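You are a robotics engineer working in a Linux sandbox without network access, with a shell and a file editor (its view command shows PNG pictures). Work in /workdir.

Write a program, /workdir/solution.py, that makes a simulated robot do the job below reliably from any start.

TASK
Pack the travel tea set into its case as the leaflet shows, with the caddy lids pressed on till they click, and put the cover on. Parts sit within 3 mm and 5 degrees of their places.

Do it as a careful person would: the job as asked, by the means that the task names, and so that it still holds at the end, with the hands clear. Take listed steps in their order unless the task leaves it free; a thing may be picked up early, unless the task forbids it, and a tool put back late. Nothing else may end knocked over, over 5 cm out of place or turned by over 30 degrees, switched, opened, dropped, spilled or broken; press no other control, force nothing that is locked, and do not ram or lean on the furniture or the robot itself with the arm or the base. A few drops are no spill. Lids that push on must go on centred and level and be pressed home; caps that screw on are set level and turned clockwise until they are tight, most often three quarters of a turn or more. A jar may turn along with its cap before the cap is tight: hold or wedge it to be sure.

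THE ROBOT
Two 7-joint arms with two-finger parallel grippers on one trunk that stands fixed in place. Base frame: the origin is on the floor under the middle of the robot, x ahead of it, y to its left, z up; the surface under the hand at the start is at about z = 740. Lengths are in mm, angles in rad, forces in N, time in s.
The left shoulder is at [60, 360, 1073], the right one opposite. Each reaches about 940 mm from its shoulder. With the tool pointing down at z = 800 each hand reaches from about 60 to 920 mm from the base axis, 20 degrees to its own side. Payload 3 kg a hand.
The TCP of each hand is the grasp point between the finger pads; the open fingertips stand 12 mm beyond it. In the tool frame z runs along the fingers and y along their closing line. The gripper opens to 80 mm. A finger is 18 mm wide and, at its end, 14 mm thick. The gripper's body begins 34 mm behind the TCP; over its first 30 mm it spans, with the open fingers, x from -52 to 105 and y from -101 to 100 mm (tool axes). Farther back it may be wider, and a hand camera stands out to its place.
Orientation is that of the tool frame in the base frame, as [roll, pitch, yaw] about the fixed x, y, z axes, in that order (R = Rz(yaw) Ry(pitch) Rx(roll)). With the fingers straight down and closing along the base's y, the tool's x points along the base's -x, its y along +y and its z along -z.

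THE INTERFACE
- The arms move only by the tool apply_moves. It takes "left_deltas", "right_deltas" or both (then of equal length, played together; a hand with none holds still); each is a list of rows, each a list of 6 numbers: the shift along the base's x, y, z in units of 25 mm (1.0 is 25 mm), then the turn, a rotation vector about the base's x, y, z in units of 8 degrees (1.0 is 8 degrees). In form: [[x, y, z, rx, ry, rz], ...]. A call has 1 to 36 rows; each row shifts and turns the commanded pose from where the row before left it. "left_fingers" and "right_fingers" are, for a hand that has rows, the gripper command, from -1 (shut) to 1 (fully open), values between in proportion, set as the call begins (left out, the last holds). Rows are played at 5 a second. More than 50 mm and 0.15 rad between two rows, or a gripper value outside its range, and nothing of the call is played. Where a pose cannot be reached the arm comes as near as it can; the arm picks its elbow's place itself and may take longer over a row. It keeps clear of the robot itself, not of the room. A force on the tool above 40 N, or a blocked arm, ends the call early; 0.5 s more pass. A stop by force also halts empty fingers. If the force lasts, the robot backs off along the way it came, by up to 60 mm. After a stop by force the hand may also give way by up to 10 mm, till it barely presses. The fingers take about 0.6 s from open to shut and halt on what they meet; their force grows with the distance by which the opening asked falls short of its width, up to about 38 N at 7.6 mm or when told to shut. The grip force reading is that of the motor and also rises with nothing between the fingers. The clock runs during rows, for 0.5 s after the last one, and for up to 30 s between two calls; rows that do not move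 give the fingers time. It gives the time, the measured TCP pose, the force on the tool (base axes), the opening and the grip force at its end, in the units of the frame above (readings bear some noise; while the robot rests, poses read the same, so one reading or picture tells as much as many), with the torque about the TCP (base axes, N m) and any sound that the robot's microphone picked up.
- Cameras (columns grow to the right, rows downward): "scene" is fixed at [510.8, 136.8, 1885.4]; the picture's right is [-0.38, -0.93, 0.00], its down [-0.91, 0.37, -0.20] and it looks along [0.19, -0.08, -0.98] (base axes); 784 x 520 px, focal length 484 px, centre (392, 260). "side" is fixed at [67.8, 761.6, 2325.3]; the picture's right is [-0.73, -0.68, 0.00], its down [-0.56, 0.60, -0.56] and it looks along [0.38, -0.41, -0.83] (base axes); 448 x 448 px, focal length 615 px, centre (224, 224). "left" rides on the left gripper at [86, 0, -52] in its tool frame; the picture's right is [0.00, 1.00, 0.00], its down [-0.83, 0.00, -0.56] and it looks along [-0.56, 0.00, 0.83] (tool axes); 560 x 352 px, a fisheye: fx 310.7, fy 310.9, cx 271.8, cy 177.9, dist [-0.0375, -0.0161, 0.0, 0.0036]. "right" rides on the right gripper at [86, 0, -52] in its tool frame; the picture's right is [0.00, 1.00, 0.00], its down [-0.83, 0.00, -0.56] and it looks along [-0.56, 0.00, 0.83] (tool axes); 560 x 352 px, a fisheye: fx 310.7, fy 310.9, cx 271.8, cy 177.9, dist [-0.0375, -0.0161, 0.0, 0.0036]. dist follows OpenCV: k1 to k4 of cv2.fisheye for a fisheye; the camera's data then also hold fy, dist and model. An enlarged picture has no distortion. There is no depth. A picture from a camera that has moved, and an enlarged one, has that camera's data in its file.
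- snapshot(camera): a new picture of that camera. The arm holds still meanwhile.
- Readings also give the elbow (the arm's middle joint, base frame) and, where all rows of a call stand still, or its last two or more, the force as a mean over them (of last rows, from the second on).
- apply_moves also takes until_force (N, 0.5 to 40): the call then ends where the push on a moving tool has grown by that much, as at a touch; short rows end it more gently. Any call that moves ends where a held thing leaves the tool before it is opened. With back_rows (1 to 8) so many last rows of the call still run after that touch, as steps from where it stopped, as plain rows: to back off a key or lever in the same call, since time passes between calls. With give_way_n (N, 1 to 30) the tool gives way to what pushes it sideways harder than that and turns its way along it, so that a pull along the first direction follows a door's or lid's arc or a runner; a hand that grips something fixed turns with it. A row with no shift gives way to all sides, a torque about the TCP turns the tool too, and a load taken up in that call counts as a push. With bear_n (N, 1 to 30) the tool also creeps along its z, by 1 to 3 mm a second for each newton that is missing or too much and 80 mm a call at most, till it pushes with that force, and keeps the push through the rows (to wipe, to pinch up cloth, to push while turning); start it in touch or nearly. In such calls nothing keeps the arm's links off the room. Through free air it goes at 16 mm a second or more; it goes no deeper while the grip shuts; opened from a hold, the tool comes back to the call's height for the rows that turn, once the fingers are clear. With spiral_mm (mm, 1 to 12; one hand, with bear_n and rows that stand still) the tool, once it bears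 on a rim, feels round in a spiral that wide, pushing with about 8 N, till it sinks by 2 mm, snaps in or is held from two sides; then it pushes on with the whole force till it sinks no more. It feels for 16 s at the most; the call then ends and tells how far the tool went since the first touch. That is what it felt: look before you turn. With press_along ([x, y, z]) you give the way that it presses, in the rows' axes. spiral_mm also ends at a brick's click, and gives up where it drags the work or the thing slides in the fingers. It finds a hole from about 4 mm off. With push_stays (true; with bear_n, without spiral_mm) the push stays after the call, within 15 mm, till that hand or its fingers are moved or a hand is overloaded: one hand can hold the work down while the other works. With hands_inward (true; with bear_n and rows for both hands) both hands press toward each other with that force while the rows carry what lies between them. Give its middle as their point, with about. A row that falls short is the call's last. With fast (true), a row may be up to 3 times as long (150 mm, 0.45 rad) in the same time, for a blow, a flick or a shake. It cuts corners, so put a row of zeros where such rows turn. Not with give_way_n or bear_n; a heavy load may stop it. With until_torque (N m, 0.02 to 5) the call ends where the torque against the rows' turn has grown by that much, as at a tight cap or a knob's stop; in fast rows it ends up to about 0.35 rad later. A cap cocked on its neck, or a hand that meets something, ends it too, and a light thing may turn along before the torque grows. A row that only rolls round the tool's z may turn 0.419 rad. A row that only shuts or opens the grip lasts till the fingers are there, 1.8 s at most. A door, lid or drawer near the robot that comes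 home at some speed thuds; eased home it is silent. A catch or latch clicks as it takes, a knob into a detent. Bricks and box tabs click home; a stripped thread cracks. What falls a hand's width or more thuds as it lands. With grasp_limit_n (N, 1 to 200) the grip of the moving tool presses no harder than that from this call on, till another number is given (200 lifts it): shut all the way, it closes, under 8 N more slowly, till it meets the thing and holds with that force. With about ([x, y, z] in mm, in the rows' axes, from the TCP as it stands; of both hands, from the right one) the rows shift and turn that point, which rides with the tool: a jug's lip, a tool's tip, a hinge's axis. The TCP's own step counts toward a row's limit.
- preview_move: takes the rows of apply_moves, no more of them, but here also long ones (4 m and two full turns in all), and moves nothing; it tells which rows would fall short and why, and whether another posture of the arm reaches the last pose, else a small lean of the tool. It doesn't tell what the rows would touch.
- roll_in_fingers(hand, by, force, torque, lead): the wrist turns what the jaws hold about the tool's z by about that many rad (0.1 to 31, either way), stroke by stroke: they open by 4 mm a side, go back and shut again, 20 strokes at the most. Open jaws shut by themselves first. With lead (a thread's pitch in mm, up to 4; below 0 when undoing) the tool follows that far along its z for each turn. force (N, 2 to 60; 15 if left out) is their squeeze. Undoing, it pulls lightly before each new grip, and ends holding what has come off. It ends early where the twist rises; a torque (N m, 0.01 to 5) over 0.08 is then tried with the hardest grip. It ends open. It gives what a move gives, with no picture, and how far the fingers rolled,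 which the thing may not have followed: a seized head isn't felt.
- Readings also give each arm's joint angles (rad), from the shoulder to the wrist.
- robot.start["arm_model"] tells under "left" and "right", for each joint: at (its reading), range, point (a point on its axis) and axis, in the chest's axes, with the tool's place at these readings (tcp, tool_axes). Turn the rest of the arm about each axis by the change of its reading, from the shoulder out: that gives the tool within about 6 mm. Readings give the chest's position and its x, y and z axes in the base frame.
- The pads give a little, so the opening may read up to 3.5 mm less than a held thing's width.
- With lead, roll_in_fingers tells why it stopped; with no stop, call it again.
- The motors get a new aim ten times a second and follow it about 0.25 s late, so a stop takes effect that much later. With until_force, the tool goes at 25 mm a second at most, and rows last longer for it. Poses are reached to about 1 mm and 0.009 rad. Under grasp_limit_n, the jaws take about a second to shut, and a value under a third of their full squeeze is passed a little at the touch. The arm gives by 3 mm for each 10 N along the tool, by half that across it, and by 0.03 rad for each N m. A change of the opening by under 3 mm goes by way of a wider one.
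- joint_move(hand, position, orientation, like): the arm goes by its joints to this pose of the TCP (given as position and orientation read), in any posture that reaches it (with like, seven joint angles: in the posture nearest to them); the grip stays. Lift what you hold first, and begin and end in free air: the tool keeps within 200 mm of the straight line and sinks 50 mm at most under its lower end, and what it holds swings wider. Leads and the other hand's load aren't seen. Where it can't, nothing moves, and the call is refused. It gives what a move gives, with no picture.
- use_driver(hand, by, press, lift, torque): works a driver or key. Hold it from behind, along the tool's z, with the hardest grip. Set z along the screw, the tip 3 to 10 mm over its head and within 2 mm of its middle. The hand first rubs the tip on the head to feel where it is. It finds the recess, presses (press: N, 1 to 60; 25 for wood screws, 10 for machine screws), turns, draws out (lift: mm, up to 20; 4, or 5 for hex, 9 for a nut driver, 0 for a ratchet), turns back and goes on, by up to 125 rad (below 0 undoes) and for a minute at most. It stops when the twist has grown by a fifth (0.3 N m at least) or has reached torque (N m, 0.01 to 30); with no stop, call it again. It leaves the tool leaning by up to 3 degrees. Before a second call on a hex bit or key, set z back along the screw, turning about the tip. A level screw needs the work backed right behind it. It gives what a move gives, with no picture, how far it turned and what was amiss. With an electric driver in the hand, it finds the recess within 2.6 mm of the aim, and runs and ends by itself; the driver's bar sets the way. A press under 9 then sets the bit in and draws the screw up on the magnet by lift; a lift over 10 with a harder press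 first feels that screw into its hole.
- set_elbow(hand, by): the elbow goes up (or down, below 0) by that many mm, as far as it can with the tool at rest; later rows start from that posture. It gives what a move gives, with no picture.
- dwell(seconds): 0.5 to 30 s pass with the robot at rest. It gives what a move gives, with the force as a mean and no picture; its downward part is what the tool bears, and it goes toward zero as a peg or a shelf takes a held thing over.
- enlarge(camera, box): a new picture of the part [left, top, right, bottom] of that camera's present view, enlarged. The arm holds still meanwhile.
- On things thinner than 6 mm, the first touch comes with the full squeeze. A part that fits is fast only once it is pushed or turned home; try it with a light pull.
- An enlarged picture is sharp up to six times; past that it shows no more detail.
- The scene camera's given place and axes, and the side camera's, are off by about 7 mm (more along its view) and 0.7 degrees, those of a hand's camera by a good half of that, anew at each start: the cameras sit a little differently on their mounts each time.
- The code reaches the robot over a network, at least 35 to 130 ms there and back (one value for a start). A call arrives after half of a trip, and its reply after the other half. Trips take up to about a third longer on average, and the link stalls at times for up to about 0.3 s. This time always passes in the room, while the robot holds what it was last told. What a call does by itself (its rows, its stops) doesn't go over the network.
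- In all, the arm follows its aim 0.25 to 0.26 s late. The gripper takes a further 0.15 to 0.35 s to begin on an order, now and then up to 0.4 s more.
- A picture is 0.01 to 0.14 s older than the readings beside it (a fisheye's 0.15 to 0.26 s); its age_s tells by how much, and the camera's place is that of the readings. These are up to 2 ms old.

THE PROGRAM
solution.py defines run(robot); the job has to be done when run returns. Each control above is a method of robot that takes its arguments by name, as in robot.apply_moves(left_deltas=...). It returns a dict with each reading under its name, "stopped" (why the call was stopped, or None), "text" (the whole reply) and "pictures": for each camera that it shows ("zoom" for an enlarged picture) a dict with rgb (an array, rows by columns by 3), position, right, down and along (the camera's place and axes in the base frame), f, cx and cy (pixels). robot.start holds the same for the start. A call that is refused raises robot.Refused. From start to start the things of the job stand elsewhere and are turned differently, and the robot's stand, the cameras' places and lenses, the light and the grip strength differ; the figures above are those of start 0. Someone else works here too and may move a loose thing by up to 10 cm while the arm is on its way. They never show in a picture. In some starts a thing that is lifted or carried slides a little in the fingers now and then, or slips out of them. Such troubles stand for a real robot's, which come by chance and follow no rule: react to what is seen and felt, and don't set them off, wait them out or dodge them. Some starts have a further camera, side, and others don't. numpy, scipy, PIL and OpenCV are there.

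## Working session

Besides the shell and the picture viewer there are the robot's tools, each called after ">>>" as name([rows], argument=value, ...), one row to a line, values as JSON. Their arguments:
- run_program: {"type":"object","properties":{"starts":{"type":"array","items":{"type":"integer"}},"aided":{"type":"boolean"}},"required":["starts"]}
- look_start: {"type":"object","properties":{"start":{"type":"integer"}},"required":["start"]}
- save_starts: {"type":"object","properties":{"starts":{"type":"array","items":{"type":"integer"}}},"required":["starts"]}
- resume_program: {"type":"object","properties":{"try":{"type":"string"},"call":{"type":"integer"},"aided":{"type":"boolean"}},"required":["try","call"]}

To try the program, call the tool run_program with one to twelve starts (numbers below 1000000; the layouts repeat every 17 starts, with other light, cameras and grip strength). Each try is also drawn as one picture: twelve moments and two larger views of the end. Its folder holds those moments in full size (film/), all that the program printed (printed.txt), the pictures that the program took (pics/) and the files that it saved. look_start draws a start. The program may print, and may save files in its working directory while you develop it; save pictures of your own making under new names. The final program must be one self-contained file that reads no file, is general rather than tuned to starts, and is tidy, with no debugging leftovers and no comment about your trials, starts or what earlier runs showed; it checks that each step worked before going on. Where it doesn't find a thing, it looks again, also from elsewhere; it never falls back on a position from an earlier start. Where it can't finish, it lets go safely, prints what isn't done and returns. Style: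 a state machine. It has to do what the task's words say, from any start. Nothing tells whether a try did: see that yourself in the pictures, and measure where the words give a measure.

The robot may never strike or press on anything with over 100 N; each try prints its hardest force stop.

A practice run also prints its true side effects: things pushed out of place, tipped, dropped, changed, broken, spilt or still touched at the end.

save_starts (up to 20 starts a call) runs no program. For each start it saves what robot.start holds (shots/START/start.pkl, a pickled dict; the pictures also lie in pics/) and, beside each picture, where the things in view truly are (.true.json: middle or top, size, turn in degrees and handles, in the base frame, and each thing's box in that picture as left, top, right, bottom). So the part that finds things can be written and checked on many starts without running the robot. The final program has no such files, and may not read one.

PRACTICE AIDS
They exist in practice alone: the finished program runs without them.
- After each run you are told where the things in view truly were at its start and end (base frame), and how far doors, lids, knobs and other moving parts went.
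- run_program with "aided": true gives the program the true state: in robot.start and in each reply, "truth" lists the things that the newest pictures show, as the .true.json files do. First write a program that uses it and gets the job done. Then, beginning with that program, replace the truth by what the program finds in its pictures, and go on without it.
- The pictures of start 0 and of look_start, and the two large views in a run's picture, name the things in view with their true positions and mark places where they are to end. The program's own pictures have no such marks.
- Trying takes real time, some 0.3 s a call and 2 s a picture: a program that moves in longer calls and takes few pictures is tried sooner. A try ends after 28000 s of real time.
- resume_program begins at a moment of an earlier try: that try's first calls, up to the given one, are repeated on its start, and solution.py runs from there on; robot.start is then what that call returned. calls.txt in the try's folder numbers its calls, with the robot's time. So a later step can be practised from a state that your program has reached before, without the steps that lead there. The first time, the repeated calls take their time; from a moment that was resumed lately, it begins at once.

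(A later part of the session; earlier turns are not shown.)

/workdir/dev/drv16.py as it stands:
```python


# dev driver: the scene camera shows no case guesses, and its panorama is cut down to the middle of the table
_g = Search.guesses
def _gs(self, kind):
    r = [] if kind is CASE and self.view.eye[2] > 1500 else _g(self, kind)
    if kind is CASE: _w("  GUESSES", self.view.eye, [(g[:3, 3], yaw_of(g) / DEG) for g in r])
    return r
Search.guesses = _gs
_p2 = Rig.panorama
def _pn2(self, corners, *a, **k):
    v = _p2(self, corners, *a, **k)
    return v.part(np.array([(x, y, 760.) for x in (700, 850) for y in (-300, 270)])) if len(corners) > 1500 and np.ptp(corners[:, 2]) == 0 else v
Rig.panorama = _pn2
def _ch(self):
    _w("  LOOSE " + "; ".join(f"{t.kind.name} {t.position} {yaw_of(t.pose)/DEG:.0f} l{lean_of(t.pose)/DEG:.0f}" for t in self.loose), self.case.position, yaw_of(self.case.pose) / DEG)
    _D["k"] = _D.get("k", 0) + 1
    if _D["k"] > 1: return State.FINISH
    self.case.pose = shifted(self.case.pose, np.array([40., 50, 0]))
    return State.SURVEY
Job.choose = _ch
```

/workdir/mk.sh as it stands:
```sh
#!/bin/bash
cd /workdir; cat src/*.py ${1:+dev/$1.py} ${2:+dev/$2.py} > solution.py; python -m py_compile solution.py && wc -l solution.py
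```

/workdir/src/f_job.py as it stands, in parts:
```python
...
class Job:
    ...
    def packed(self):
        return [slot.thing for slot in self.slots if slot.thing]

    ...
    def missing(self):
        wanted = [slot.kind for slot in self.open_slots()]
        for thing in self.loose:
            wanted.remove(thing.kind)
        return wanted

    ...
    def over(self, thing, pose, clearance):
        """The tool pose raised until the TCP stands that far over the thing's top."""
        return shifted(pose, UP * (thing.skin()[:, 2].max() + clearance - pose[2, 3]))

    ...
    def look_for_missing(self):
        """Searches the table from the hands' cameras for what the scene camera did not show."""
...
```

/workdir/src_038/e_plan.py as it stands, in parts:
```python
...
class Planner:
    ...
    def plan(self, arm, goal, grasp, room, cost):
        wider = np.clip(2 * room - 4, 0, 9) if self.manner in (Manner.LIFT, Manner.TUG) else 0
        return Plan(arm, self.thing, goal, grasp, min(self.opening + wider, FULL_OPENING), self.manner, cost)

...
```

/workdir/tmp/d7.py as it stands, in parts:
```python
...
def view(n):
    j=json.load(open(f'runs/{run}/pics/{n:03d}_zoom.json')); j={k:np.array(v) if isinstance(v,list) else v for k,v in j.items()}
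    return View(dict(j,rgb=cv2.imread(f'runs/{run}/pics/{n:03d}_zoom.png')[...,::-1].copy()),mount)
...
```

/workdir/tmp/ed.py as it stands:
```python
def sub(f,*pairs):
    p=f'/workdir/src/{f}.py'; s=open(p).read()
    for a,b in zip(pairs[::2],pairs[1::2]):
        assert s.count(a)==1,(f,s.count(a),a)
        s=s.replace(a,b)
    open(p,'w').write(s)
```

```bash
cd /workdir; for r in $(ls -d runs/* | tail -4); do echo == $r; grep -v "^  c[0-9]" $r/log.txt | cut -c1-900; grep STOP $r/log.txt | cut -c1-250; done
```

```text
== runs/042_start205
CALIBRATE 
  GUESSES [ 541.3  305.7 1863.9] []
  GUESSES [ 610.8   85.8 1180.9] [(array([737., -63., 740.]), np.float64(-89.9999993167547)), (array([734.,  -9., 740.]), np.float64(90.00000250447816)), (array([ 737., -126.,  740.]), np.float64(-89.9999993167547))]
  case [741.35, -69.78, 740.37] -90.05680646342314 {'scene': [-7.76, 0.14, 1.22, 0.34, 0.12, -0.27], 'left': [0.73, 3.43, -2.72, 0.32, 0.19, 0.21], 'right': [-0.8, -2.31, 9.59, 0.09, 0.21, -0.11]}
SURVEY 
  f001_survey_case cNone ok=True m0.96 at[741.4 -69.8 740.4] yaw-90.06 lean0.0 moved[ 0. -0.  0.] [ 0.  0. -0.]
  red caddy [ 743.2 -264.8  740.4] 0 m0.81; cup [753.7 156.5 740.4] -0 m0.81; cup [759.5 231.3 740.4] -0 m0.80; cup [635.9 170.5 740.4] -0 m0.78; teapot lid [ 824.5 -264.2  740.4] 0 m0.68; cup [ 926.2 -225.4  740.4] 0 m0.64
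LOCATE 
  FOUND cover None
  FOUND e051_scoop site[736.4 -39.8 799.4] -> None cpu13
  FOUND e060_cup site[685.5  28.2 788.4] -> None cpu5
  FOUND e066_cup site[685.5  28.2 788.4] -> None cpu5
  FOUND e075_blue_caddy site[ 691.3 -172.8  788.4] -> None cpu5
  FOUND e081_caddy_lid site[ 691.3 -172.8  838.4] -> None cpu5
  FOUND e087_caddy_lid site[ 691.3 -172.8  838.4] -> None cpu6
  FOUND e093_pitcher site[ 791.3 -103.9  788.4] -> None cpu13
  FOUND e099_teapot site[791.4  -3.9 788.4] -> None cpu21
  FOUND e105_strainer site[ 791.3 -103.9  828.4] -> None cpu9
  FOUND e111_infuser site[791.4  -3.9 803.9] -> None cpu9
  FOUND e117_cover site[741.4 -69.8 796.4] -> None cpu11
  FOUND e128_cup site[761.  363.2 756.4] -> [761.4 363.1 756.1] lean1 m0.71 cpu4
  FOUND e134_pitcher site[644.1 346.5 769.4] -> None cpu8
  FOUND e140_cup site[663.4 256.8 756.4] -> [663.8 256.9 756.4] lean0 m0.77 cpu4
  FOUND e148_pitcher site[641.5 347.  769.4] -> None cpu8
  FOUND e153_strainer site[1078.3   -5.5  753.7] -> None cpu3
  FOUND e167_infuser site[ 903.9 -364.6  762. ] -> [ 903.7 -364.   761.3] lean0 m0.70 cpu6
  FOUND e172_scoop site[1096.  -216.6  749.3] -> None cpu5
  FOUND e180_pitcher site[ 822.5 -372.6  769.4] -> [ 822.  -372.3  769.7] lean0 m0.75 cpu6
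  FOUND e186_strainer site[ 885.3 -478.3  753.7] -> [ 884.8 -477.8  753.6] lean1 m0.84 cpu5
  FOUND e192_scoop site[ 732.3 -445.9  749.3] -> [ 732.1 -445.8  749.2] lean0 m0.82 cpu7
  FOUND e198_caddy_lid site[ 631.  -371.8  747.6] -> [ 631.  -371.5  747.3] lean0 m0.80 cpu3
  FOUND e204_blue_caddy site[ 719.1 -329.8  769.9] -> [ 719.4 -329.6  769.3] lean0 m0.75 cpu5
  FOUND e210_caddy_lid site[ 630.9 -292.3  747.6] -> [ 631.  -291.7  747.3] lean1 m0.82 cpu5
  LOCATED missing ['teapot'] odd []
  LOOSE red caddy [ 743.2 -264.8  740.4] 0 l0; cup [753.7 156.5 740.4] -0 l0; cup [759.5 231.3 740.4] -0 l0; cup [635.9 170.5 740.4] -0 l0; teapot lid [ 824.5 -264.2  740.4] 0 l0; cup [ 926.2 -225.4  740.4] 0 l0; cover [918.8 298.1 740.4] 88 l0; cup [761.4 363.1 740.4] -120 l0; cup [663.8 256.9 740.4] -0 l0; infuser [ 903.7 -364.   740.4] 120 l0; pitcher [ 822.  -372.3  740.4] -82 l0; strainer [ 884.8 -477.8  740.4] -120 l0; scoop [ 732.1 -445.8  740.4] 14 l0; caddy lid [ 631.  -371.5  740.4] 120 l0; blue caddy [ 719.4 -329.6  740.4] 0 l0; caddy lid [ 631.  -291.7  740.4] -120 l0 [741.4 -69.8 740.4] -90.05734615344558
SURVEY 
  f002_survey_case cNone ok=False m0.96 at[781.4 -19.8 740.4] yaw-90.06 lean0.0 moved[0. 0. 0.] [0. 0. 0.]
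  GUESSES [ 547.   310.9 1862.7] []
  GUESSES [ 612.    85.5 1184. ] [(array([740. , -69. , 740.4]), np.float64(-89.9999993167547)), (array([737. , -12. , 740.4]), np.float64(90.00000250447816)), (array([ 740. , -129. ,  740.4]), np.float64(-89.9999993167547))]
  f003_survey_case c225 ok=True m0.99 at[741.9 -70.1 740.4] yaw-89.92 lean0.0 moved[ 0. -0.  0.] [-0. -0. -0.]
  red caddy [ 743.2 -264.8  740.4] 0 m0.81; cup [753.7 156.5 740.4] -0 m0.81; cup [759.5 231.3 740.4] -0 m0.80; cup [635.9 170.5 740.4] -0 m0.78; teapot lid [ 824.5 -264.2  740.4] 0 m0.68; cup [ 926.2 -225.4  740.4] 0 m0.64; cover [918.8 298.1 740.4] 88 m0.85; cup [761.4 363.1 740.4] -120 m0.71; cup [663.8 256.9 740.4] -0 m0.77; infuser [ 903.7 -364.   740.4] 120 m0.70; pitcher [ 822.  -372.3  740.4] -82 m0.75; strainer [ 884.8 -477.8  740.4] -120 m0.84; scoop [ 732.1 -445.8  740.4] 14 m0.82; caddy lid [ 631.  -371.5  740.4] 120 m0.80; blue caddy [ 719.4 -329.6  740.4] 0 m0.75; caddy lid [ 631.  -291.7  740.4] -120 m0.82
LOCATE 
  FOUND e234_teapot site[791.8  -4.  788.4] -> None cpu17
  LOCATED missing ['teapot'] odd []
  LOOSE red caddy [ 743.2 -264.8  740.4] 0 l0; cup [753.7 156.5 740.4] -0 l0; cup [759.5 231.3 740.4] -0 l0; cup [635.9 170.5 740.4] -0 l0; teapot lid [ 824.5 -264.2  740.4] 0 l0; cup [ 926.2 -225.4  740.4] 0 l0; cover [918.8 298.1 740.4] 88 l0; cup [761.4 363.1 740.4] -120 l0; cup [663.8 256.9 740.4] -0 l0; infuser [ 903.7 -364.   740.4] 120 l0; pitcher [ 822.  -372.3  740.4] -82 l0; strainer [ 884.8 -477.8  740.4] -120 l0; scoop [ 732.1 -445.8  740.4] 14 l0; caddy lid [ 631.  -371.5  740.4] 120 l0; blue caddy [ 719.4 -329.6  740.4] 0 l0; caddy lid [ 631.  -291.7  740.4] -120 l0 [741.9 -70.1 740.4] -89.91925785469748
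FINISH 
## Not done: scoop, lower cup 1, lower cup 2, lower cup 3, upper cup 1, upper cup 2, upper cup 3, blue caddy, red caddy, lid of the blue caddy, lid of the red caddy, pitcher, teapot, strainer, infuser, teapot lid, cover
  c21 t53.0 l n17 d[ -0.8  -0.8 -15.2] -> [663.2  51.4 788.4] ytl[-27.4   0.1  -0. ] F[-0.1  0.6  0.5] w0.0 g27.2 j[0.3, 0.8, 0.2] {'until_force': 4.0} STOP row 12 (left hand): the force on the tool changed by as much as w 
== runs/042_start210
CALIBRATE 
  GUESSES [ 550.7 -183.  1890.2] []
  GUESSES [ 609.9   84.9 1180.3] [(array([746., -63., 740.]), np.float64(-94.9999983175275)), (array([746.,  -9., 740.]), np.float64(84.99999667351618)), (array([ 746., -123.,  740.]), np.float64(-89.9999993167547))]
  case [751.69, -68.51, 740.21] -94.57779466580311 {'scene': [-0.29, -1.42, 1.38, -0.37, 0.58, 0.05], 'left': [-0.33, 2.82, -2.39, 0.18, 0.05, 0.08], 'right': [0.03, -1.88, -4.94, 0.13, 0.41, -0.02]}
SURVEY 
  f001_survey_case cNone ok=True m1.00 at[751.7 -68.5 740.2] yaw-94.58 lean0.0 moved[0. 0. 0.] [-0.  0. -0.]
  teapot [ 910.1 -231.6  740.2] -95 m0.97; red caddy [ 752.4 -276.9  740.2] 0 m0.74; teapot lid [ 826.1 -271.9  740.2] 0 m0.83; cup [763.6 243.2 740.2] -0 m0.78; cup [779.5 134.4 740.2] -0 m0.77; cup [698.8 165.7 740.2] -0 m0.77; scoop [841.8 163.8 740.2] 90 m0.44
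LOCATE 
  FOUND cover None
  FOUND e054_cup site[703.7  33.7 788.2] -> None cpu6
  FOUND e060_cup site[703.7  33.7 788.2] -> None cpu5
  FOUND e066_cup site[703.7  33.7 788.2] -> None cpu6
  FOUND e075_blue_caddy site[ 693.7 -167.2  788.2] -> None cpu6
  FOUND e081_caddy_lid site[ 693.7 -167.2  838.2] -> None cpu5
  FOUND e087_caddy_lid site[ 693.7 -167.2  838.2] -> None cpu6
  FOUND e093_pitcher site[ 798.9 -106.4  788.2] -> None cpu13
  FOUND e099_strainer site[ 798.9 -106.4  828.2] -> [ 799.8 -106.1  778.6] lean176 m0.51 cpu9
  FOUND e105_infuser site[806.8  -6.7 803.7] -> None cpu10
  FOUND e111_cover site[751.7 -68.5 796.2] -> None cpu11
  FOUND e122_cup site[766.3 361.1 756.2] -> [766.5 361.2 756.1] lean0 m0.74 cpu5
  FOUND e128_cup site[646.8 246.1 756.2] -> [646.8 245.8 756.2] lean0 m0.83 cpu5
  FOUND e134_cup site[682.2 332.  756.2] -> [682.3 332.  756. ] lean1 m0.87 cpu4
  FOUND e147_infuser site[ 919.1 -339.1  761.9] -> [ 919.9 -340.8  761.2] lean1 m0.71 cpu6
  FOUND e155_pitcher site[ 816.  -348.3  769.2] -> [ 815.  -348.3  769.4] lean0 m0.74 cpu8
  FOUND e161_caddy_lid site[ 627.9 -382.1  747.4] -> [ 628.1 -381.9  747.3] lean2 m0.78 cpu4
  FOUND e167_caddy_lid site[ 656.  -296.4  747.4] -> [ 656.1 -295.9  747.1] lean2 m0.79 cpu4
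  FOUND e173_blue_caddy site[ 723.6 -367.2  769.7] -> [ 723.8 -367.3  769.3] lean0 m0.69 cpu4
  LOCATED missing [] odd [('strainer', array([ 800.7, -105.8,  791.9]), 176)]
  LOOSE teapot [ 910.1 -231.6  740.2] -95 l0; red caddy [ 752.4 -276.9  740.2] 0 l0; teapot lid [ 826.1 -271.9  740.2] 0 l0; cup [763.6 243.2 740.2] -0 l0; cup [779.5 134.4 740.2] -0 l0; cup [698.8 165.7 740.2] -0 l0; scoop [841.8 163.8 740.2] 90 l0; strainer [ 800.7 -105.8  791.9] -43 l176; cup [766.5 361.2 740.2] 0 l0; cup [646.8 245.8 740.2] -0 l0; cup [682.3 332.  740.2] -60 l0; cover [970.6 295.2 740.2] -0 l0; infuser [ 919.9 -340.8  740.2] -180 l0; pitcher [ 815.  -348.3  740.2] -93 l0; caddy lid [ 628.1 -381.9  740.2] -0 l0; caddy lid [ 656.1 -295.9  740.2] 0 l0; blue caddy [ 723.8 -367.3  740.2] 180 l0 [751.7 -68.5 740.2] -94.58313184303769
SURVEY 
  f002_survey_case cNone ok=False m1.00 at[791.7 -18.5 740.2] yaw-94.58 lean0.0 moved[0. 0. 0.] [0. 0. 0.]
  GUESSES [ 552.  -181.7 1889.3] []
  GUESSES [ 611.1   83.8 1183.1] [(array([752. , -66. , 740.2]), np.float64(-94.9999983175275)), (array([752. ,  -9. , 740.2]), np.float64(84.99999667351618)), (array([ 746. , -129. ,  740.2]), np.float64(-94.9999983175275))]
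  f003_survey_case c187 ok=True m1.00 at[751.8 -68.2 740.2] yaw-94.52 lean0.0 moved[-0. -0. -0.] [0. 0. 0.]
  teapot [ 910.1 -231.6  740.2] -95 m0.97; red caddy [ 752.4 -276.9  740.2] 0 m0.74; teapot lid [ 826.1 -271.9  740.2] 0 m0.83; cup [763.6 243.2 740.2] -0 m0.78; cup [779.5 134.4 740.2] -0 m0.77; cup [698.8 165.7 740.2] -0 m0.77; strainer [ 800.7 -105.8  791.9] -43 m0.51; cup [766.5 361.2 740.2] 0 m0.74; cup [646.8 245.8 740.2] -0 m0.83; cup [682.3 332.  740.2] -60 m0.87; cover [970.6 295.2 740.2] -0 m0.49; infuser [ 919.9 -340.8  740.2] -180 m0.71; pitcher [ 815.  -348.3  740.2] -93 m0.74; caddy lid [ 628.1 -381.9  740.2] -0 m0.78; caddy lid [ 656.1 -295.9  740.2] 0 m0.79; blue caddy [ 723.8 -367.3  740.2] 180 m0.69; scoop [841.9 163.7 740.2] 90 m0.47
  LOOSE teapot [ 910.1 -231.6  740.2] -95 l0; red caddy [ 752.4 -276.9  740.2] 0 l0; teapot lid [ 826.1 -271.9  740.2] 0 l0; cup [763.6 243.2 740.2] -0 l0; cup [779.5 134.4 740.2] -0 l0; cup [698.8 165.7 740.2] -0 l0; strainer [ 800.7 -105.8  791.9] -43 l176; cup [766.5 361.2 740.2] 0 l0; cup [646.8 245.8 740.2] -0 l0; cup [682.3 332.  740.2] -60 l0; cover [970.6 295.2 740.2] -0 l0; infuser [ 919.9 -340.8  740.2] -180 l0; pitcher [ 815.  -348.3  740.2] -93 l0; caddy lid [ 628.1 -381.9  740.2] -0 l0; caddy lid [ 656.1 -295.9  740.2] 0 l0; blue caddy [ 723.8 -367.3  740.2] 180 l0; scoop [841.9 163.7 740.2] 90 l0 [751.8 -68.2 740.2] -94.52425481135919
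FINISH 
## Not done: scoop, lower cup 1, lower cup 2, lower cup 3, upper cup 1, upper cup 2, upper cup 3, blue caddy, red caddy, lid of the blue caddy, lid of the red caddy, pitcher, teapot, strainer, infuser, teapot lid, cover
  c21 t53.2 l n17 d[ -1.2  -0.2 -15.3] -> [683.4  59.6 788.3] ytl[-25.5  -0.2   0.2] F[ 0.3  0.8 -0.4] w0.0 g16.5 j[0.3, 0.8, 0.2] {'until_force': 4.0} STOP row 12 (left hand): the force on the tool changed by as much as w 
== runs/042_start211
CALIBRATE 
  GUESSES [ 472.1 -426.8 1968. ] []
  GUESSES [ 610.    86.6 1181.9] [(array([773., -48., 740.]), np.float64(-94.9999983175275)), (array([773.,   9., 740.]), np.float64(84.99999667351618)), (array([ 770., -108.,  740.]), np.float64(-94.9999983175275))]
  case [774.2, -58.41, 740.28] -97.26911820919896 {'scene': [4.67, 6.37, 3.46, 0.64, 0.27, -0.21], 'left': [-2.96, 0.15, -4.24, 0.4, 0.57, -0.02], 'right': [3.82, 0.89, -0.61, -0.05, -0.19, 0.44]}
SURVEY 
  f001_survey_case cNone ok=True m0.99 at[774.2 -58.4 740.3] yaw-97.28 lean0.0 moved[ 0. -0. -0.] [-0.  0. -0.]
  cup [743.3 160.8 740.3] -0 m0.82; cup [660.5 154.3 740.3] -0 m0.82; cup [769.9 242.  740.3] -0 m0.77; blue caddy [ 759.3 -297.2  740.3] 0 m0.69; red caddy [ 622.4 -191.8  740.3] 0 m0.68; teapot lid [ 838.1 -278.2  740.3] 0 m0.76
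LOCATE 
  FOUND cover None
  FOUND e051_scoop site[773.1 -28.  799.3] -> None cpu13
  FOUND e060_cup site[731.1  45.9 788.3] -> None cpu5
  FOUND e066_cup site[731.1  45.9 788.3] -> None cpu5
  FOUND e072_cup site[731.1  45.9 788.3] -> None cpu4
  FOUND e081_caddy_lid site[ 711.6 -154.2  838.3] -> None cpu5
  FOUND e087_caddy_lid site[ 711.6 -154.2  838.3] -> None cpu6
  FOUND e093_pitcher site[819.5 -98.5 788.3] -> None cpu12
  FOUND e102_teapot site[832.2   0.7 788.3] -> None cpu20
  FOUND e111_strainer site[819.5 -98.5 828.3] -> None cpu9
  FOUND e120_infuser site[832.2   0.7 803.8] -> None cpu9
  FOUND e129_cover site[774.2 -58.4 796.3] -> None cpu10
  FOUND e140_pitcher site[634.8 346.4 769.3] -> None cpu7
  FOUND e146_cup site[755.4 353.8 756.3] -> [756.1 354.1 756.5] lean0 m0.74 cpu4
  FOUND e152_cup site[666.6 240.8 756.3] -> [667.  240.8 756.5] lean0 m0.70 cpu5
  FOUND e160_pitcher site[636.9 345.6 769.3] -> None cpu7
  FOUND e171_teapot site[ 923.1 -303.1  765.4] -> [ 922.1 -302.4  765.4] lean0 m0.72 cpu11
  FOUND e177_infuser site[ 941.7 -446.3  761.9] -> [ 941.5 -446.2  761.5] lean1 m0.77 cpu6
  FOUND e185_strainer site[ 833.2 -467.9  753.6] -> [ 833.6 -468.9  753.3] lean1 m0.79 cpu5
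  FOUND e191_pitcher site[ 813.5 -370.5  769.3] -> [ 813.4 -371.1  769.1] lean0 m0.81 cpu8
  FOUND e197_scoop site[ 678.4 -452.3  749.2] -> [ 678.3 -452.4  748.9] lean0 m0.82 cpu8
  FOUND e203_caddy_lid site[ 655.1 -379.9  747.5] -> [ 656.3 -379.5  747.1] lean2 m0.73 cpu4
  FOUND e209_caddy_lid site[ 679.7 -297.3  747.5] -> [ 681.1 -297.3  747.1] lean1 m0.74 cpu4
  LOCATED missing ['cup'] odd []
  LOOSE cup [743.3 160.8 740.3] -0 l0; cup [660.5 154.3 740.3] -0 l0; cup [769.9 242.  740.3] -0 l0; blue caddy [ 759.3 -297.2  740.3] 0 l0; red caddy [ 622.4 -191.8  740.3] 0 l0; teapot lid [ 838.1 -278.2  740.3] 0 l0; cover [918.5 270.5 740.3] 90 l0; cup [756.1 354.1 740.3] -60 l0; cup [667.  240.8 740.3] -60 l0; teapot [ 922.1 -302.4  740.3] -82 l0; infuser [ 941.5 -446.2  740.3] -120 l0; strainer [ 833.6 -468.9  740.3] 0 l0; pitcher [ 813.4 -371.1  740.3] -107 l0; scoop [ 678.3 -452.4  740.3] 10 l0; caddy lid [ 656.3 -379.5  740.3] 0 l0; caddy lid [ 681.1 -297.3  740.3] -60 l0 [774.2 -58.4 740.3] -97.28293117059653
SURVEY 
  f002_survey_case cNone ok=False m0.99 at[814.2  -8.4 740.3] yaw-97.28 lean0.0 moved[0. 0. 0.] [0. 0. 0.]
  GUESSES [ 474.2 -433.  1962.4] []
  GUESSES [ 606.4   82.6 1183.6] [(array([773. , -54. , 740.3]), np.float64(-94.9999983175275)), (array([773. ,   0. , 740.3]), np.float64(84.99999667351618)), (array([ 767. , -117. ,  740.3]), np.float64(-94.9999983175275))]
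  f003_survey_case c224 ok=True m1.00 at[774.8 -57.4 740.3] yaw-97.44 lean0.0 moved[ 0. -0.  0.] [-0.  0.  0.]
  cup [743.3 160.8 740.3] -0 m0.82; cup [660.5 154.3 740.3] -0 m0.82; cup [769.9 242.  740.3] -0 m0.77; blue caddy [ 759.3 -297.2  740.3] 0 m0.69; red caddy [ 622.4 -191.8  740.3] 0 m0.68; teapot lid [ 838.1 -278.2  740.3] 0 m0.76; cover [918.5 270.5 740.3] 90 m0.83; cup [756.1 354.1 740.3] -60 m0.74; cup [667.  240.8 740.3] -60 m0.70; teapot [ 922.1 -302.4  740.3] -82 m0.72; infuser [ 941.5 -446.2  740.3] -120 m0.77; strainer [ 833.6 -468.9  740.3] 0 m0.79; pitcher [ 813.4 -371.1  740.3] -107 m0.81; scoop [ 678.3 -452.4  740.3] 10 m0.82; caddy lid [ 656.3 -379.5  740.3] 0 m0.73; caddy lid [ 681.1 -297.3  740.3] -60 m0.74
LOCATE 
  FOUND e230_cup site[731.9  47.  788.3] -> None cpu5
  FOUND e238_cup site[634.3 347.7 756.3] -> [634.1 347.5 756.5] lean0 m0.75 cpu4
  LOCATED missing [] odd []
  LOOSE cup [743.3 160.8 740.3] -0 l0; cup [660.5 154.3 740.3] -0 l0; cup [769.9 242.  740.3] -0 l0; blue caddy [ 759.3 -297.2  740.3] 0 l0; red caddy [ 622.4 -191.8  740.3] 0 l0; teapot lid [ 838.1 -278.2  740.3] 0 l0; cover [918.5 270.5 740.3] 90 l0; cup [756.1 354.1 740.3] -60 l0; cup [667.  240.8 740.3] -60 l0; teapot [ 922.1 -302.4  740.3] -82 l0; infuser [ 941.5 -446.2  740.3] -120 l0; strainer [ 833.6 -468.9  740.3] 0 l0; pitcher [ 813.4 -371.1  740.3] -107 l0; scoop [ 678.3 -452.4  740.3] 10 l0; caddy lid [ 656.3 -379.5  740.3] 0 l0; caddy lid [ 681.1 -297.3  740.3] -60 l0; cup [634.1 347.5 740.3] -180 l0 [774.8 -57.4 740.3] -97.43714967594536
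FINISH 
## Not done: scoop, lower cup 1, lower cup 2, lower cup 3, upper cup 1, upper cup 2, upper cup 3, blue caddy, red caddy, lid of the blue caddy, lid of the red caddy, pitcher, teapot, strainer, infuser, teapot lid, cover
  c21 t53.5 l n17 d[ -2.1  -0.3 -15.3] -> [712.5  73.1 788.3] ytl[-24.   -0.    0.1] F[-0.3 -0.3 -0.6] w0.0 g27.4 j[0.3, 0.9, 0.2] {'until_force': 4.0} STOP row 11 (left hand): the force on the tool changed by as much as w 
== runs/042_start214
CALIBRATE 
  GUESSES [ 686.    77.8 1907.7] []
  GUESSES [ 612.6   84.  1181.1] [(array([782., -72., 740.]), np.float64(-89.9999993167547)), (array([782., -18., 740.]), np.float64(90.00000250447816)), (array([ 782., -132.,  740.]), np.float64(-89.9999993167547))]
## calibrate: the cork is not where it was seen
RECOVER 
CALIBRATE 
  GUESSES [ 686.    77.8 1907.7] []
  GUESSES [ 607.6   85.7 1179.8] [(array([833., -69., 740.]), np.float64(-89.9999993167547)), (array([830., -15., 740.]), np.float64(90.00000250447816)), (array([ 833., -129.,  740.]), np.float64(-89.9999993167547))]
  case [835.48, -71.38, 740.26] -91.12985571546113 {'scene': [-8.72, 1.1, 4.0, 0.45, 0.58, 0.41], 'left': [-0.2, 0.08, 2.39, 0.09, 0.16, -0.07], 'right': [0.79, -3.17, 2.67, 0.75, 0.29, -0.02]}
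SURVEY 
  f001_survey_case cNone ok=True m0.94 at[835.5 -71.4 740.3] yaw-91.13 lean0.0 moved[ 0.1  0.  -0. ] [0. 0. 0.]
  teapot lid [ 824.8 -259.9  740.3] 0 m0.83; cup [741.8 151.6 740.3] -0 m0.75; cup [761.3 244.6 740.3] -0 m0.74; infuser [ 716.2 -272.   740.3] -0 m0.58; scoop [835.2 157.1 740.3] 88 m0.43
LOCATE 
  FOUND cover None
  FOUND e068_cup site[781.5  27.7 788.3] -> None cpu5
  FOUND e074_cup site[781.5  27.7 788.3] -> None cpu5
  FOUND e080_cup site[781.5  27.7 788.3] -> None cpu4
  FOUND e086_cup site[781.5  27.7 788.3] -> None cpu5
  FOUND e095_blue_caddy site[ 783.5 -173.4  788.3] -> None cpu6
  FOUND e101_red_caddy site[ 883.5 -175.3  788.3] -> None cpu6
  FOUND e107_caddy_lid site[ 783.5 -173.4  838.3] -> None cpu7
  FOUND e113_caddy_lid site[ 783.5 -173.4  838.3] -> None cpu7
  FOUND e119_pitcher site[ 884.9 -106.3  788.3] -> None cpu12
  FOUND e125_teapot site[886.8  -6.4 788.3] -> None cpu17
  FOUND e131_strainer site[ 884.9 -106.3  828.3] -> None cpu8
  FOUND e137_cover site[835.5 -71.4 796.3] -> None cpu9
  FOUND e148_cup site[658.3 204.  756.3] -> [658.6 204.1 756.4] lean0 m0.73 cpu4
  FOUND e154_cup site[766.8 358.1 756.3] -> [766.7 358.4 756.3] lean0 m0.74 cpu3
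  FOUND e160_cup site[623.7 104.8 756.3] -> [624.2 104.8 756.2] lean0 m0.74 cpu4
  FOUND e166_cup site[683.2 335.9 756.3] -> [683.3 335.7 756.2] lean0 m0.75 cpu4
  FOUND e179_teapot site[ 922.6 -317.3  765.4] -> [ 922.2 -313.5  765.9] lean0 m0.66 cpu12
  FOUND e187_pitcher site[ 813.1 -341.6  769.3] -> [ 812.9 -341.8  769.5] lean0 m0.83 cpu7
  FOUND e193_strainer site[ 814.5 -472.4  753.6] -> [ 814.8 -472.7  753.4] lean0 m0.76 cpu5
  FOUND e199_caddy_lid site[ 646.7 -285.9  747.5] -> [ 647.1 -285.5  747.7] lean1 m0.76 cpu4
  FOUND e205_caddy_lid site[ 650.7 -371.2  747.5] -> [ 651.4 -370.5  747.6] lean1 m0.76 cpu4
  FOUND e211_red_caddy site[ 635.  -204.6  769.8] -> [ 635.2 -204.4  768.9] lean0 m0.76 cpu4
  LOCATED missing ['blue caddy', 'cover'] odd []
  LOOSE teapot lid [ 824.8 -259.9  740.3] 0 l0; cup [741.8 151.6 740.3] -0 l0; cup [761.3 244.6 740.3] -0 l0; infuser [ 716.2 -272.   740.3] -0 l0; scoop [835.2 157.1 740.3] 88 l0; cup [658.6 204.1 740.3] -0 l0; cup [766.7 358.4 740.3] 0 l0; cup [624.2 104.8 740.3] -0 l0; cup [683.3 335.7 740.3] -0 l0; teapot [ 922.2 -313.5  740.3] -70 l0; pitcher [ 812.9 -341.8  740.3] -61 l0; strainer [ 814.8 -472.7  740.3] 60 l0; caddy lid [ 647.1 -285.5  740.3] -120 l0; caddy lid [ 651.4 -370.5  740.3] -0 l0; red caddy [ 635.2 -204.4  740.3] 0 l0 [835.5 -71.4 740.3] -91.12527647748702
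SURVEY 
  f002_survey_case cNone ok=False m0.94 at[875.5 -21.4 740.3] yaw-91.13 lean0.0 moved[0. 0. 0.] [0. 0. 0.]
  GUESSES [ 694.7   79.  1903.6] []
  GUESSES [ 610.7   82.6 1177.2] [(array([833. , -72. , 740.3]), np.float64(-89.9999993167547)), (array([830. , -15. , 740.3]), np.float64(90.00000250447816)), (array([ 833. , -129. ,  740.3]), np.float64(-89.9999993167547))]
  f003_survey_case c223 ok=True m0.88 at[835.8 -72.2 740.3] yaw-91.24 lean0.0 moved[0. 0. 0.] [-0. -0.  0.]
  teapot lid [ 824.8 -259.9  740.3] 0 m0.83; cup [741.8 151.6 740.3] -0 m0.75; cup [761.3 244.6 740.3] -0 m0.74; cup [658.6 204.1 740.3] -0 m0.73; cup [766.7 358.4 740.3] 0 m0.74; cup [624.2 104.8 740.3] -0 m0.74; cup [683.3 335.7 740.3] -0 m0.75; teapot [ 922.2 -313.5  740.3] -70 m0.66; pitcher [ 812.9 -341.8  740.3] -61 m0.83; strainer [ 814.8 -472.7  740.3] 60 m0.76; caddy lid [ 647.1 -285.5  740.3] -120 m0.76; caddy lid [ 651.4 -370.5  740.3] -0 m0.76; red caddy [ 635.2 -204.4  740.3] 0 m0.76; infuser [ 716.8 -274.7  740.3] -0 m0.58; scoop [835.2 157.1 740.3] 88 m0.43
LOCATE 
  FOUND cover None
  FOUND e232_blue_caddy site[ 783.6 -174.1  788.3] -> None cpu6
  FOUND e238_cover site[835.8 -72.2 796.3] -> None cpu9
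  LOCATED missing ['blue caddy', 'cover'] odd []
  LOOSE teapot lid [ 824.8 -259.9  740.3] 0 l0; cup [741.8 151.6 740.3] -0 l0; cup [761.3 244.6 740.3] -0 l0; cup [658.6 204.1 740.3] -0 l0; cup [766.7 358.4 740.3] 0 l0; cup [624.2 104.8 740.3] -0 l0; cup [683.3 335.7 740.3] -0 l0; teapot [ 922.2 -313.5  740.3] -70 l0; pitcher [ 812.9 -341.8  740.3] -61 l0; strainer [ 814.8 -472.7  740.3] 60 l0; caddy lid [ 647.1 -285.5  740.3] -120 l0; caddy lid [ 651.4 -370.5  740.3] -0 l0; red caddy [ 635.2 -204.4  740.3] 0 l0; infuser [ 716.8 -274.7  740.3] -0 l0; scoop [835.2 157.1 740.3] 88 l0 [835.8 -72.2 740.3] -91.24492443743381
FINISH 
## Not done: scoop, lower cup 1, lower cup 2, lower cup 3, upper cup 1, upper cup 2, upper cup 3, blue caddy, red caddy, lid of the blue caddy, lid of the red caddy, pitcher, teapot, strainer, infuser, teapot lid, cover
  c42 t105.3 l n17 d[  1.4   1.1 -15.2] -> [761.   51.9 788.3] ytl[-23.5   0.1  -0.1] F[-0.6  0.1 -0.5] w0.2 g16.9 j[0.3, 1.1, 0.1] {'until_force': 4.0} STOP row 11 (left hand): the force on the tool changed by as much as w 
```

```bash
cd /workdir/tmp && python - <<'E'
from ed import sub
sub("f_job", '''        untouched = [thing for thing in self.loose if not self.plan or thing is not self.plan.thing]
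''','''        trusted = [thing for thing in self.loose if not self.plan or thing is not self.plan.thing]
''',
'''for thing in untouched if not''','''for thing in trusted if not''',
'''            self.first_image, untouched = view.image, self.loose
''','''            trusted = [thing for thing in self.loose if thing.match > 0.7 or not self.missing()]
            self.first_image = view.image
''',
'''for old in untouched if''','''for old in trusted if''',
'''        """Looks closely at what has turned up in a new place, and for what is missing: it may have fallen over."""''',
'''        """Looks closely at what is doubtful or in a new place, and for what is missing: it may have fallen over."""''',
'''        for kind in self.missing():
            own_place''','''        if not (self.plan or self.packed()):
            self.look_for_missing()
        for kind in self.missing():
            own_place''')
E
cd /workdir; sed -i 's/if _D\["k"\] > 1: return State.FINISH/if _D["k"] > 1 or not self.missing(): return State.FINISH/' dev/drv16.py; ./mk.sh wrap drv16
```

```text
2502 solution.py
```

>>> run_program(starts=[205,210,214])

```text
start 205: the program ran to its end; ended at 480 s after 152 calls; force stops 0; side effects: none; picture: runs/043_start205/film.png
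truly, at the start (base frame, mm): tea case middle [741.0, -70.0, 758.0], turned -90.0 degrees; small teapot middle [919.0, -213.0, 765.0], turned -64.0 degrees; tall infuser middle [903.0, -364.0, 761.0], turned -86.0 degrees; small teapot lid middle [825.0, -264.0, 753.0], turned -88.0 degrees; tea pitcher middle [821.0, -372.0, 769.0], turned -81.0 degrees; shallow strainer middle [884.0, -478.0, 753.0], turned -62.0 degrees; tasting cup middle [635.0, 171.0, 756.0], turned -90.0 degrees; tasting cup middle [663.0, 257.0, 756.0], turned -77.0 degrees; tasting cup middle [643.0, 348.0, 756.0], turned -111.0 degrees; tasting cup middle [753.0, 157.0, 756.0], turned -102.0 degrees; tasting cup middle [759.0, 231.0, 756.0], turned -95.0 degrees; tasting cup middle [761.0, 363.0, 756.0], turned -102.0 degrees; red tea caddy middle [743.0, -265.0, 769.0], turned -102.0 degrees; blue tea caddy middle [719.0, -330.0, 769.0], turned -86.0 degrees; tea scoop middle [732.0, -446.0, 749.0], turned 14.0 degrees; case cover middle [918.0, 298.0, 799.0], turned -92.0 degrees
truly, at the end (base frame, mm): tea case middle [741.0, -70.0, 758.0], turned -90.0 degrees; small teapot middle [919.0, -213.0, 765.0], turned -64.0 degrees; tall infuser middle [903.0, -364.0, 761.0], turned -86.0 degrees; small teapot lid middle [825.0, -264.0, 753.0], turned -88.0 degrees; tea pitcher middle [821.0, -372.0, 769.0], turned -81.0 degrees; shallow strainer middle [884.0, -478.0, 753.0], turned -62.0 degrees; tasting cup middle [635.0, 171.0, 756.0], turned -90.0 degrees; tasting cup middle [663.0, 257.0, 756.0], turned -77.0 degrees; tasting cup middle [643.0, 348.0, 756.0], turned -111.0 degrees; tasting cup middle [753.0, 157.0, 756.0], turned -102.0 degrees; tasting cup middle [759.0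, 231.0, 756.0], turned -95.0 degrees; tasting cup middle [761.0, 363.0, 756.0], turned -102.0 degrees; red tea caddy middle [743.0, -265.0, 769.0], turned -102.0 degrees; blue tea caddy middle [719.0, -330.0, 769.0], turned -86.0 degrees; tea scoop middle [732.0, -446.0, 749.0], turned 14.0 degrees; case cover middle [918.0, 298.0, 799.0], turned -92.0 degrees

start 210: the program ran to its end; ended at 401 s after 132 calls; force stops 0; side effects: none; picture: runs/043_start210/film.png
truly, at the start (base frame, mm): tea case middle [752.0, -69.0, 758.0], turned -95.0 degrees; small teapot middle [911.0, -231.0, 765.0], turned -95.0 degrees; tall infuser middle [920.0, -341.0, 761.0], turned -87.0 degrees; small teapot lid middle [827.0, -272.0, 753.0], turned -82.0 degrees; tea pitcher middle [815.0, -349.0, 769.0], turned -93.0 degrees; shallow strainer middle [872.0, -440.0, 753.0], turned -80.0 degrees; tasting cup middle [699.0, 165.0, 756.0], turned -87.0 degrees; tasting cup middle [647.0, 246.0, 756.0], turned -98.0 degrees; tasting cup middle [682.0, 332.0, 756.0], turned -74.0 degrees; tasting cup middle [780.0, 134.0, 756.0], turned -89.0 degrees; tasting cup middle [763.0, 243.0, 756.0], turned -87.0 degrees; tasting cup middle [767.0, 361.0, 756.0], turned -87.0 degrees; red tea caddy middle [753.0, -277.0, 769.0], turned -87.0 degrees; blue tea caddy middle [724.0, -368.0, 769.0], turned -102.0 degrees; tea scoop middle [663.0, -473.0, 749.0], turned 33.0 degrees; case cover middle [925.0, 250.0, 799.0], turned -90.0 degrees
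truly, at the end (base frame, mm): tea case middle [752.0, -69.0, 758.0], turned -95.0 degrees; small teapot middle [911.0, -231.0, 765.0], turned -95.0 degrees; tall infuser middle [920.0, -341.0, 761.0], turned -87.0 degrees; small teapot lid middle [827.0, -272.0, 753.0], turned -82.0 degrees; tea pitcher middle [815.0, -349.0, 769.0], turned -93.0 degrees; shallow strainer middle [872.0, -440.0, 753.0], turned -80.0 degrees; tasting cup middle [699.0, 165.0, 756.0], turned -87.0 degrees; tasting cup middle [647.0, 246.0, 756.0], turned -98.0 degrees; tasting cup middle [682.0, 332.0, 756.0], turned -74.0 degrees; tasting cup middle [780.0, 134.0, 756.0], turned -89.0 degrees; tasting cup middle [763.0, 243.0, 756.0], turned -87.0 degrees; tasting cup middle [767.0, 361.0, 756.0], turned -87.0 degrees; red tea caddy middle [753.0, -277.0, 769.0], turned -87.0 degrees; blue tea caddy middle [724.0, -368.0, 769.0], turned -102.0 degrees; tea scoop middle [663.0, -473.0, 749.0], turned 33.0 degrees; case cover middle [925.0, 250.0, 799.0], turned -90.0 degrees

start 214: the program ran to its end; ended at 486 s after 156 calls; force stops 0; side effects: none; picture: runs/043_start214/film.png
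truly, at the start (base frame, mm): tea case middle [783.0, -74.0, 758.0], turned -91.0 degrees; small teapot middle [922.0, -313.0, 765.0], turned -70.0 degrees; tall infuser middle [901.0, -438.0, 761.0], turned -86.0 degrees; small teapot lid middle [825.0, -260.0, 753.0], turned -90.0 degrees; tea pitcher middle [813.0, -342.0, 769.0], turned -61.0 degrees; shallow strainer middle [815.0, -473.0, 753.0], turned -105.0 degrees; tasting cup middle [624.0, 105.0, 756.0], turned -90.0 degrees; tasting cup middle [659.0, 204.0, 756.0], turned -120.0 degrees; tasting cup middle [683.0, 336.0, 756.0], turned -63.0 degrees; tasting cup middle [742.0, 152.0, 756.0], turned -85.0 degrees; tasting cup middle [761.0, 245.0, 756.0], turned -105.0 degrees; tasting cup middle [767.0, 358.0, 756.0], turned -78.0 degrees; red tea caddy middle [635.0, -205.0, 769.0], turned -94.0 degrees; blue tea caddy middle [718.0, -269.0, 769.0], turned -112.0 degrees; tea scoop middle [680.0, -475.0, 749.0], turned 26.0 degrees; case cover middle [913.0, 241.0, 799.0], turned -91.0 degrees
truly, at the end (base frame, mm): tea case middle [783.0, -74.0, 758.0], turned -91.0 degrees; small teapot middle [922.0, -313.0, 765.0], turned -70.0 degrees; tall infuser middle [901.0, -438.0, 761.0], turned -86.0 degrees; small teapot lid middle [825.0, -260.0, 753.0], turned -90.0 degrees; tea pitcher middle [813.0, -342.0, 769.0], turned -61.0 degrees; shallow strainer middle [815.0, -473.0, 753.0], turned -105.0 degrees; tasting cup middle [624.0, 105.0, 756.0], turned -90.0 degrees; tasting cup middle [659.0, 204.0, 756.0], turned -120.0 degrees; tasting cup middle [683.0, 336.0, 756.0], turned -63.0 degrees; tasting cup middle [742.0, 152.0, 756.0], turned -85.0 degrees; tasting cup middle [761.0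, 245.0, 756.0], turned -105.0 degrees; tasting cup middle [767.0, 358.0, 756.0], turned -78.0 degrees; red tea caddy middle [635.0, -205.0, 769.0], turned -94.0 degrees; blue tea caddy middle [718.0, -269.0, 769.0], turned -112.0 degrees; tea scoop middle [680.0, -475.0, 749.0], turned 26.0 degrees; case cover middle [913.0, 241.0, 799.0], turned -91.0 degrees
```

```bash
cd /workdir; for r in $(ls -d runs/* | tail -3); do echo == $r; grep -v "^  c[0-9]\|GUESS\|Not done\|^  case" $r/log.txt | cut -c1-900; done
```

```text
== runs/043_start205
CALIBRATE 
SURVEY 
  f001_survey_case cNone ok=True m0.98 at[741.3 -69.7 740.2] yaw-90.19 lean0.0 moved[-0. -0. -0.] [ 0. -0.  0.]
  red caddy [ 742.7 -264.7  740.2] 0 m0.85; cup [754.2 156.6 740.2] -0 m0.82; cup [636.4 170.8 740.2] -0 m0.79; cup [760.2 231.3 740.2] -0 m0.79; teapot lid [ 824.1 -264.3  740.2] 0 m0.67; cup [ 925.9 -225.8  740.2] 0 m0.64
LOCATE 
  FOUND e051_teapot_lid site[ 824.1 -264.3  753. ] -> [ 825.2 -263.8  753. ] lean0 m0.73 cpu5
  FOUND e057_cup site[ 925.9 -225.8  756.2] -> None cpu4
  FOUND cover None
  FOUND e068_pitcher site[644.2 346.3 769.2] -> None cpu7
  FOUND e074_cup site[761.1 363.2 756.2] -> [761.3 363.4 755.8] lean0 m0.70 cpu5
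  FOUND e080_cup site[663.4 256.9 756.2] -> [663.9 257.  756.1] lean0 m0.79 cpu5
  FOUND e088_cup site[643.1 347.5 756.2] -> [643.2 347.5 756.2] lean1 m0.84 cpu4
  FOUND e093_infuser site[1037.3   50.7  761.8] -> None cpu5
  FOUND e104_infuser site[ 903.  -364.1  761.8] -> [ 903.7 -364.1  761.6] lean1 m0.72 cpu5
  FOUND e112_pitcher site[ 823.  -372.7  769.2] -> [ 821.8 -372.2  769.7] lean0 m0.83 cpu8
  FOUND e118_strainer site[ 885.5 -478.7  753.5] -> [ 884.6 -477.9  754. ] lean1 m0.84 cpu6
  FOUND e124_scoop site[ 732.4 -445.9  749.1] -> [ 732.1 -445.6  749.5] lean1 m0.86 cpu9
  FOUND e130_caddy_lid site[ 631.  -371.3  747.4] -> [ 631.  -371.4  747.7] lean1 m0.72 cpu5
  FOUND e136_blue_caddy site[ 719.6 -329.7  769.7] -> [ 719.2 -329.6  769.7] lean0 m0.72 cpu5
  FOUND e142_caddy_lid site[ 631.3 -291.8  747.4] -> [ 630.9 -291.6  747.6] lean1 m0.75 cpu3
  FOUND e150_teapot site[ 920.5 -213.6  765.3] -> [ 919.2 -213.9  765.7] lean0 m0.61 cpu12
  LOCATED missing [] odd []
  LOOSE red caddy [ 742.7 -264.7  740.2] 0 l0; cup [754.2 156.6 740.2] -0 l0; cup [636.4 170.8 740.2] -0 l0; cup [760.2 231.3 740.2] -0 l0; teapot lid [ 825.2 -263.8  740.2] 180 l0; cover [918.8 298.  740.2] 88 l0; cup [761.3 363.4 740.2] -60 l0; cup [663.9 257.  740.2] -60 l0; cup [643.2 347.5 740.2] 0 l0; infuser [ 903.7 -364.1  740.2] -0 l0; pitcher [ 821.8 -372.2  740.2] -82 l0; strainer [ 884.6 -477.9  740.2] 60 l0; scoop [ 732.1 -445.6  740.2] 14 l0; caddy lid [ 631.  -371.4  740.2] 120 l0; blue caddy [ 719.2 -329.6  740.2] -0 l0; caddy lid [ 630.9 -291.6  740.2] 120 l0; teapot [ 919.2 -213.9  740.2] 120 l0 [741.3 -69.7 740.2] -90.19176243844217
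FINISH 
== runs/043_start210
CALIBRATE 
SURVEY 
  f001_survey_case cNone ok=True m0.99 at[751.7 -68.5 740.2] yaw-94.63 lean0.0 moved[0.1 0.  0. ] [-0.  0. -0.]
  teapot [ 910.  -231.7  740.2] -95 m0.97; red caddy [ 752.3 -276.9  740.2] 0 m0.74; teapot lid [ 826.  -271.9  740.2] 0 m0.83; cup [699.  165.7 740.2] -0 m0.77; cup [779.6 134.4 740.2] -0 m0.76; cup [763.8 243.2 740.2] -0 m0.75
LOCATE 
  FOUND cover None
  FOUND e056_cup site[766.2 361.  756.2] -> [766.5 361.1 756.3] lean1 m0.86 cpu4
  FOUND e062_cup site[682.1 332.  756.2] -> [682.2 332.  756.4] lean0 m0.76 cpu4
  FOUND e068_cup site[646.7 246.  756.2] -> [647.  246.1 756. ] lean0 m0.80 cpu4
  FOUND e073_scoop site[1072.   207.7  749.1] -> None cpu8
  FOUND e081_infuser site[992.2  15.8 761.8] -> None cpu9
  FOUND e092_infuser site[ 919.  -339.5  761.8] -> [ 919.9 -341.2  760.9] lean1 m0.60 cpu6
  FOUND e100_strainer site[ 871.6 -439.8  753.5] -> [ 871.8 -439.9  753.1] lean1 m0.80 cpu5
  FOUND e106_pitcher site[ 816.  -348.1  769.2] -> [ 815.2 -348.2  769.2] lean0 m0.78 cpu6
  FOUND e112_scoop site[ 662.7 -472.5  749.1] -> [ 662.6 -473.1  748.7] lean0 m0.84 cpu9
  FOUND e118_blue_caddy site[ 723.7 -366.9  769.7] -> [ 723.7 -367.3  769.2] lean0 m0.72 cpu5
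  FOUND e124_caddy_lid site[ 627.9 -381.8  747.4] -> [ 628.2 -382.   747.4] lean2 m0.77 cpu5
  FOUND e130_caddy_lid site[ 656.  -296.   747.4] -> [ 656.  -296.   747.2] lean2 m0.78 cpu5
  LOCATED missing [] odd []
  LOOSE teapot [ 910.  -231.7  740.2] -95 l0; red caddy [ 752.3 -276.9  740.2] 0 l0; teapot lid [ 826.  -271.9  740.2] 0 l0; cup [699.  165.7 740.2] -0 l0; cup [779.6 134.4 740.2] -0 l0; cup [763.8 243.2 740.2] -0 l0; cover [925.2 250.1 740.2] 90 l0; cup [766.5 361.1 740.2] -60 l0; cup [682.2 332.  740.2] -60 l0; cup [647.  246.1 740.2] 60 l0; infuser [ 919.9 -341.2  740.2] -120 l0; strainer [ 871.8 -439.9  740.2] 60 l0; pitcher [ 815.2 -348.2  740.2] -93 l0; scoop [ 662.6 -473.1  740.2] 33 l0; blue caddy [ 723.7 -367.3  740.2] 0 l0; caddy lid [ 628.2 -382.   740.2] 180 l0; caddy lid [ 656.  -296.   740.2] -0 l0 [751.7 -68.5 740.2] -94.63012996512032
FINISH 
== runs/043_start214
CALIBRATE 
SURVEY 
  f001_survey_case cNone ok=True m0.99 at[782.5 -74.2 740.4] yaw-91.46 lean0.0 moved[ 0.  0. -0.] [-0. -0.  0.]
  pitcher [742.4 153.3 740.4] -144 m0.58; teapot lid [ 824.5 -259.7  740.4] 0 m0.81; cup [760.8 244.6 740.4] -0 m0.71; blue caddy [ 717.4 -268.   740.4] 0 m0.67; scoop [828.  157.6 740.4] 88 m0.42
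LOCATE 
  FOUND e047_pitcher site[742.4 153.3 769.4] -> None cpu9
  FOUND e056_blue_caddy site[ 717.4 -268.   769.9] -> [ 717.9 -268.8  769.2] lean0 m0.64 cpu5
  FOUND e065_scoop site[828.  157.6 749.3] -> None cpu10
  FOUND cover None
  FOUND e073_cup site[658.  204.1 756.4] -> [658.8 204.  756.6] lean0 m0.72 cpu4
  FOUND e079_cup site[766.5 358.4 756.4] -> [766.5 358.5 756.9] lean0 m0.64 cpu5
  FOUND e085_cup site[741.5 150.7 756.4] -> [741.7 151.6 757.1] lean0 m0.75 cpu5
  FOUND e091_cup site[623.7 105.  756.4] -> [624.2 104.8 756.6] lean0 m0.67 cpu4
  FOUND e097_cup site[682.8 336.  756.4] -> [683.3 335.7 756.4] lean0 m0.65 cpu3
  FOUND e110_teapot site[ 922.8 -316.   765.5] -> [ 922.  -313.4  764.8] lean1 m0.70 cpu12
  FOUND e118_pitcher site[ 813.6 -341.3  769.4] -> [ 812.7 -341.7  768.8] lean0 m0.83 cpu8
  FOUND e124_strainer site[ 815.2 -472.2  753.7] -> [ 814.6 -472.5  752.7] lean0 m0.64 cpu6
  FOUND e130_scoop site[ 680.3 -474.3  749.3] -> [ 679.8 -474.7  748.7] lean1 m0.77 cpu10
  FOUND e136_caddy_lid site[ 647.  -285.7  747.6] -> [ 647.  -285.2  746.4] lean2 m0.72 cpu5
  FOUND e142_caddy_lid site[ 651.  -370.9  747.6] -> [ 651.3 -370.3  747.1] lean2 m0.74 cpu4
  FOUND e148_red_caddy site[ 635.1 -204.7  769.9] -> [ 635.  -204.2  768.8] lean0 m0.77 cpu4
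  FOUND e154_infuser site[ 901.  -437.   762.1] -> [ 901.2 -437.4  760.8] lean1 m0.67 cpu6
  LOCATED missing [] odd []
  LOOSE teapot lid [ 824.5 -259.7  740.4] 0 l0; cup [760.8 244.6 740.4] -0 l0; blue caddy [ 717.9 -268.8  740.4] 0 l0; cover [913.1 240.6 740.4] 89 l0; cup [658.8 204.  740.4] 0 l0; cup [766.5 358.5 740.4] 0 l0; cup [741.7 151.6 740.4] -180 l0; cup [624.2 104.8 740.4] -120 l0; cup [683.3 335.7 740.4] -0 l0; teapot [ 922.  -313.4  740.4] -69 l0; pitcher [ 812.7 -341.7  740.4] -62 l0; strainer [ 814.6 -472.5  740.4] -120 l0; scoop [ 679.8 -474.7  740.4] 26 l0; caddy lid [ 647.  -285.2  740.4] 120 l0; caddy lid [ 651.3 -370.3  740.4] 120 l0; red caddy [ 635.  -204.2  740.4] -0 l0; infuser [ 901.2 -437.4  740.4] -0 l0 [782.5 -74.2 740.4] -91.45650477726382
FINISH 
```

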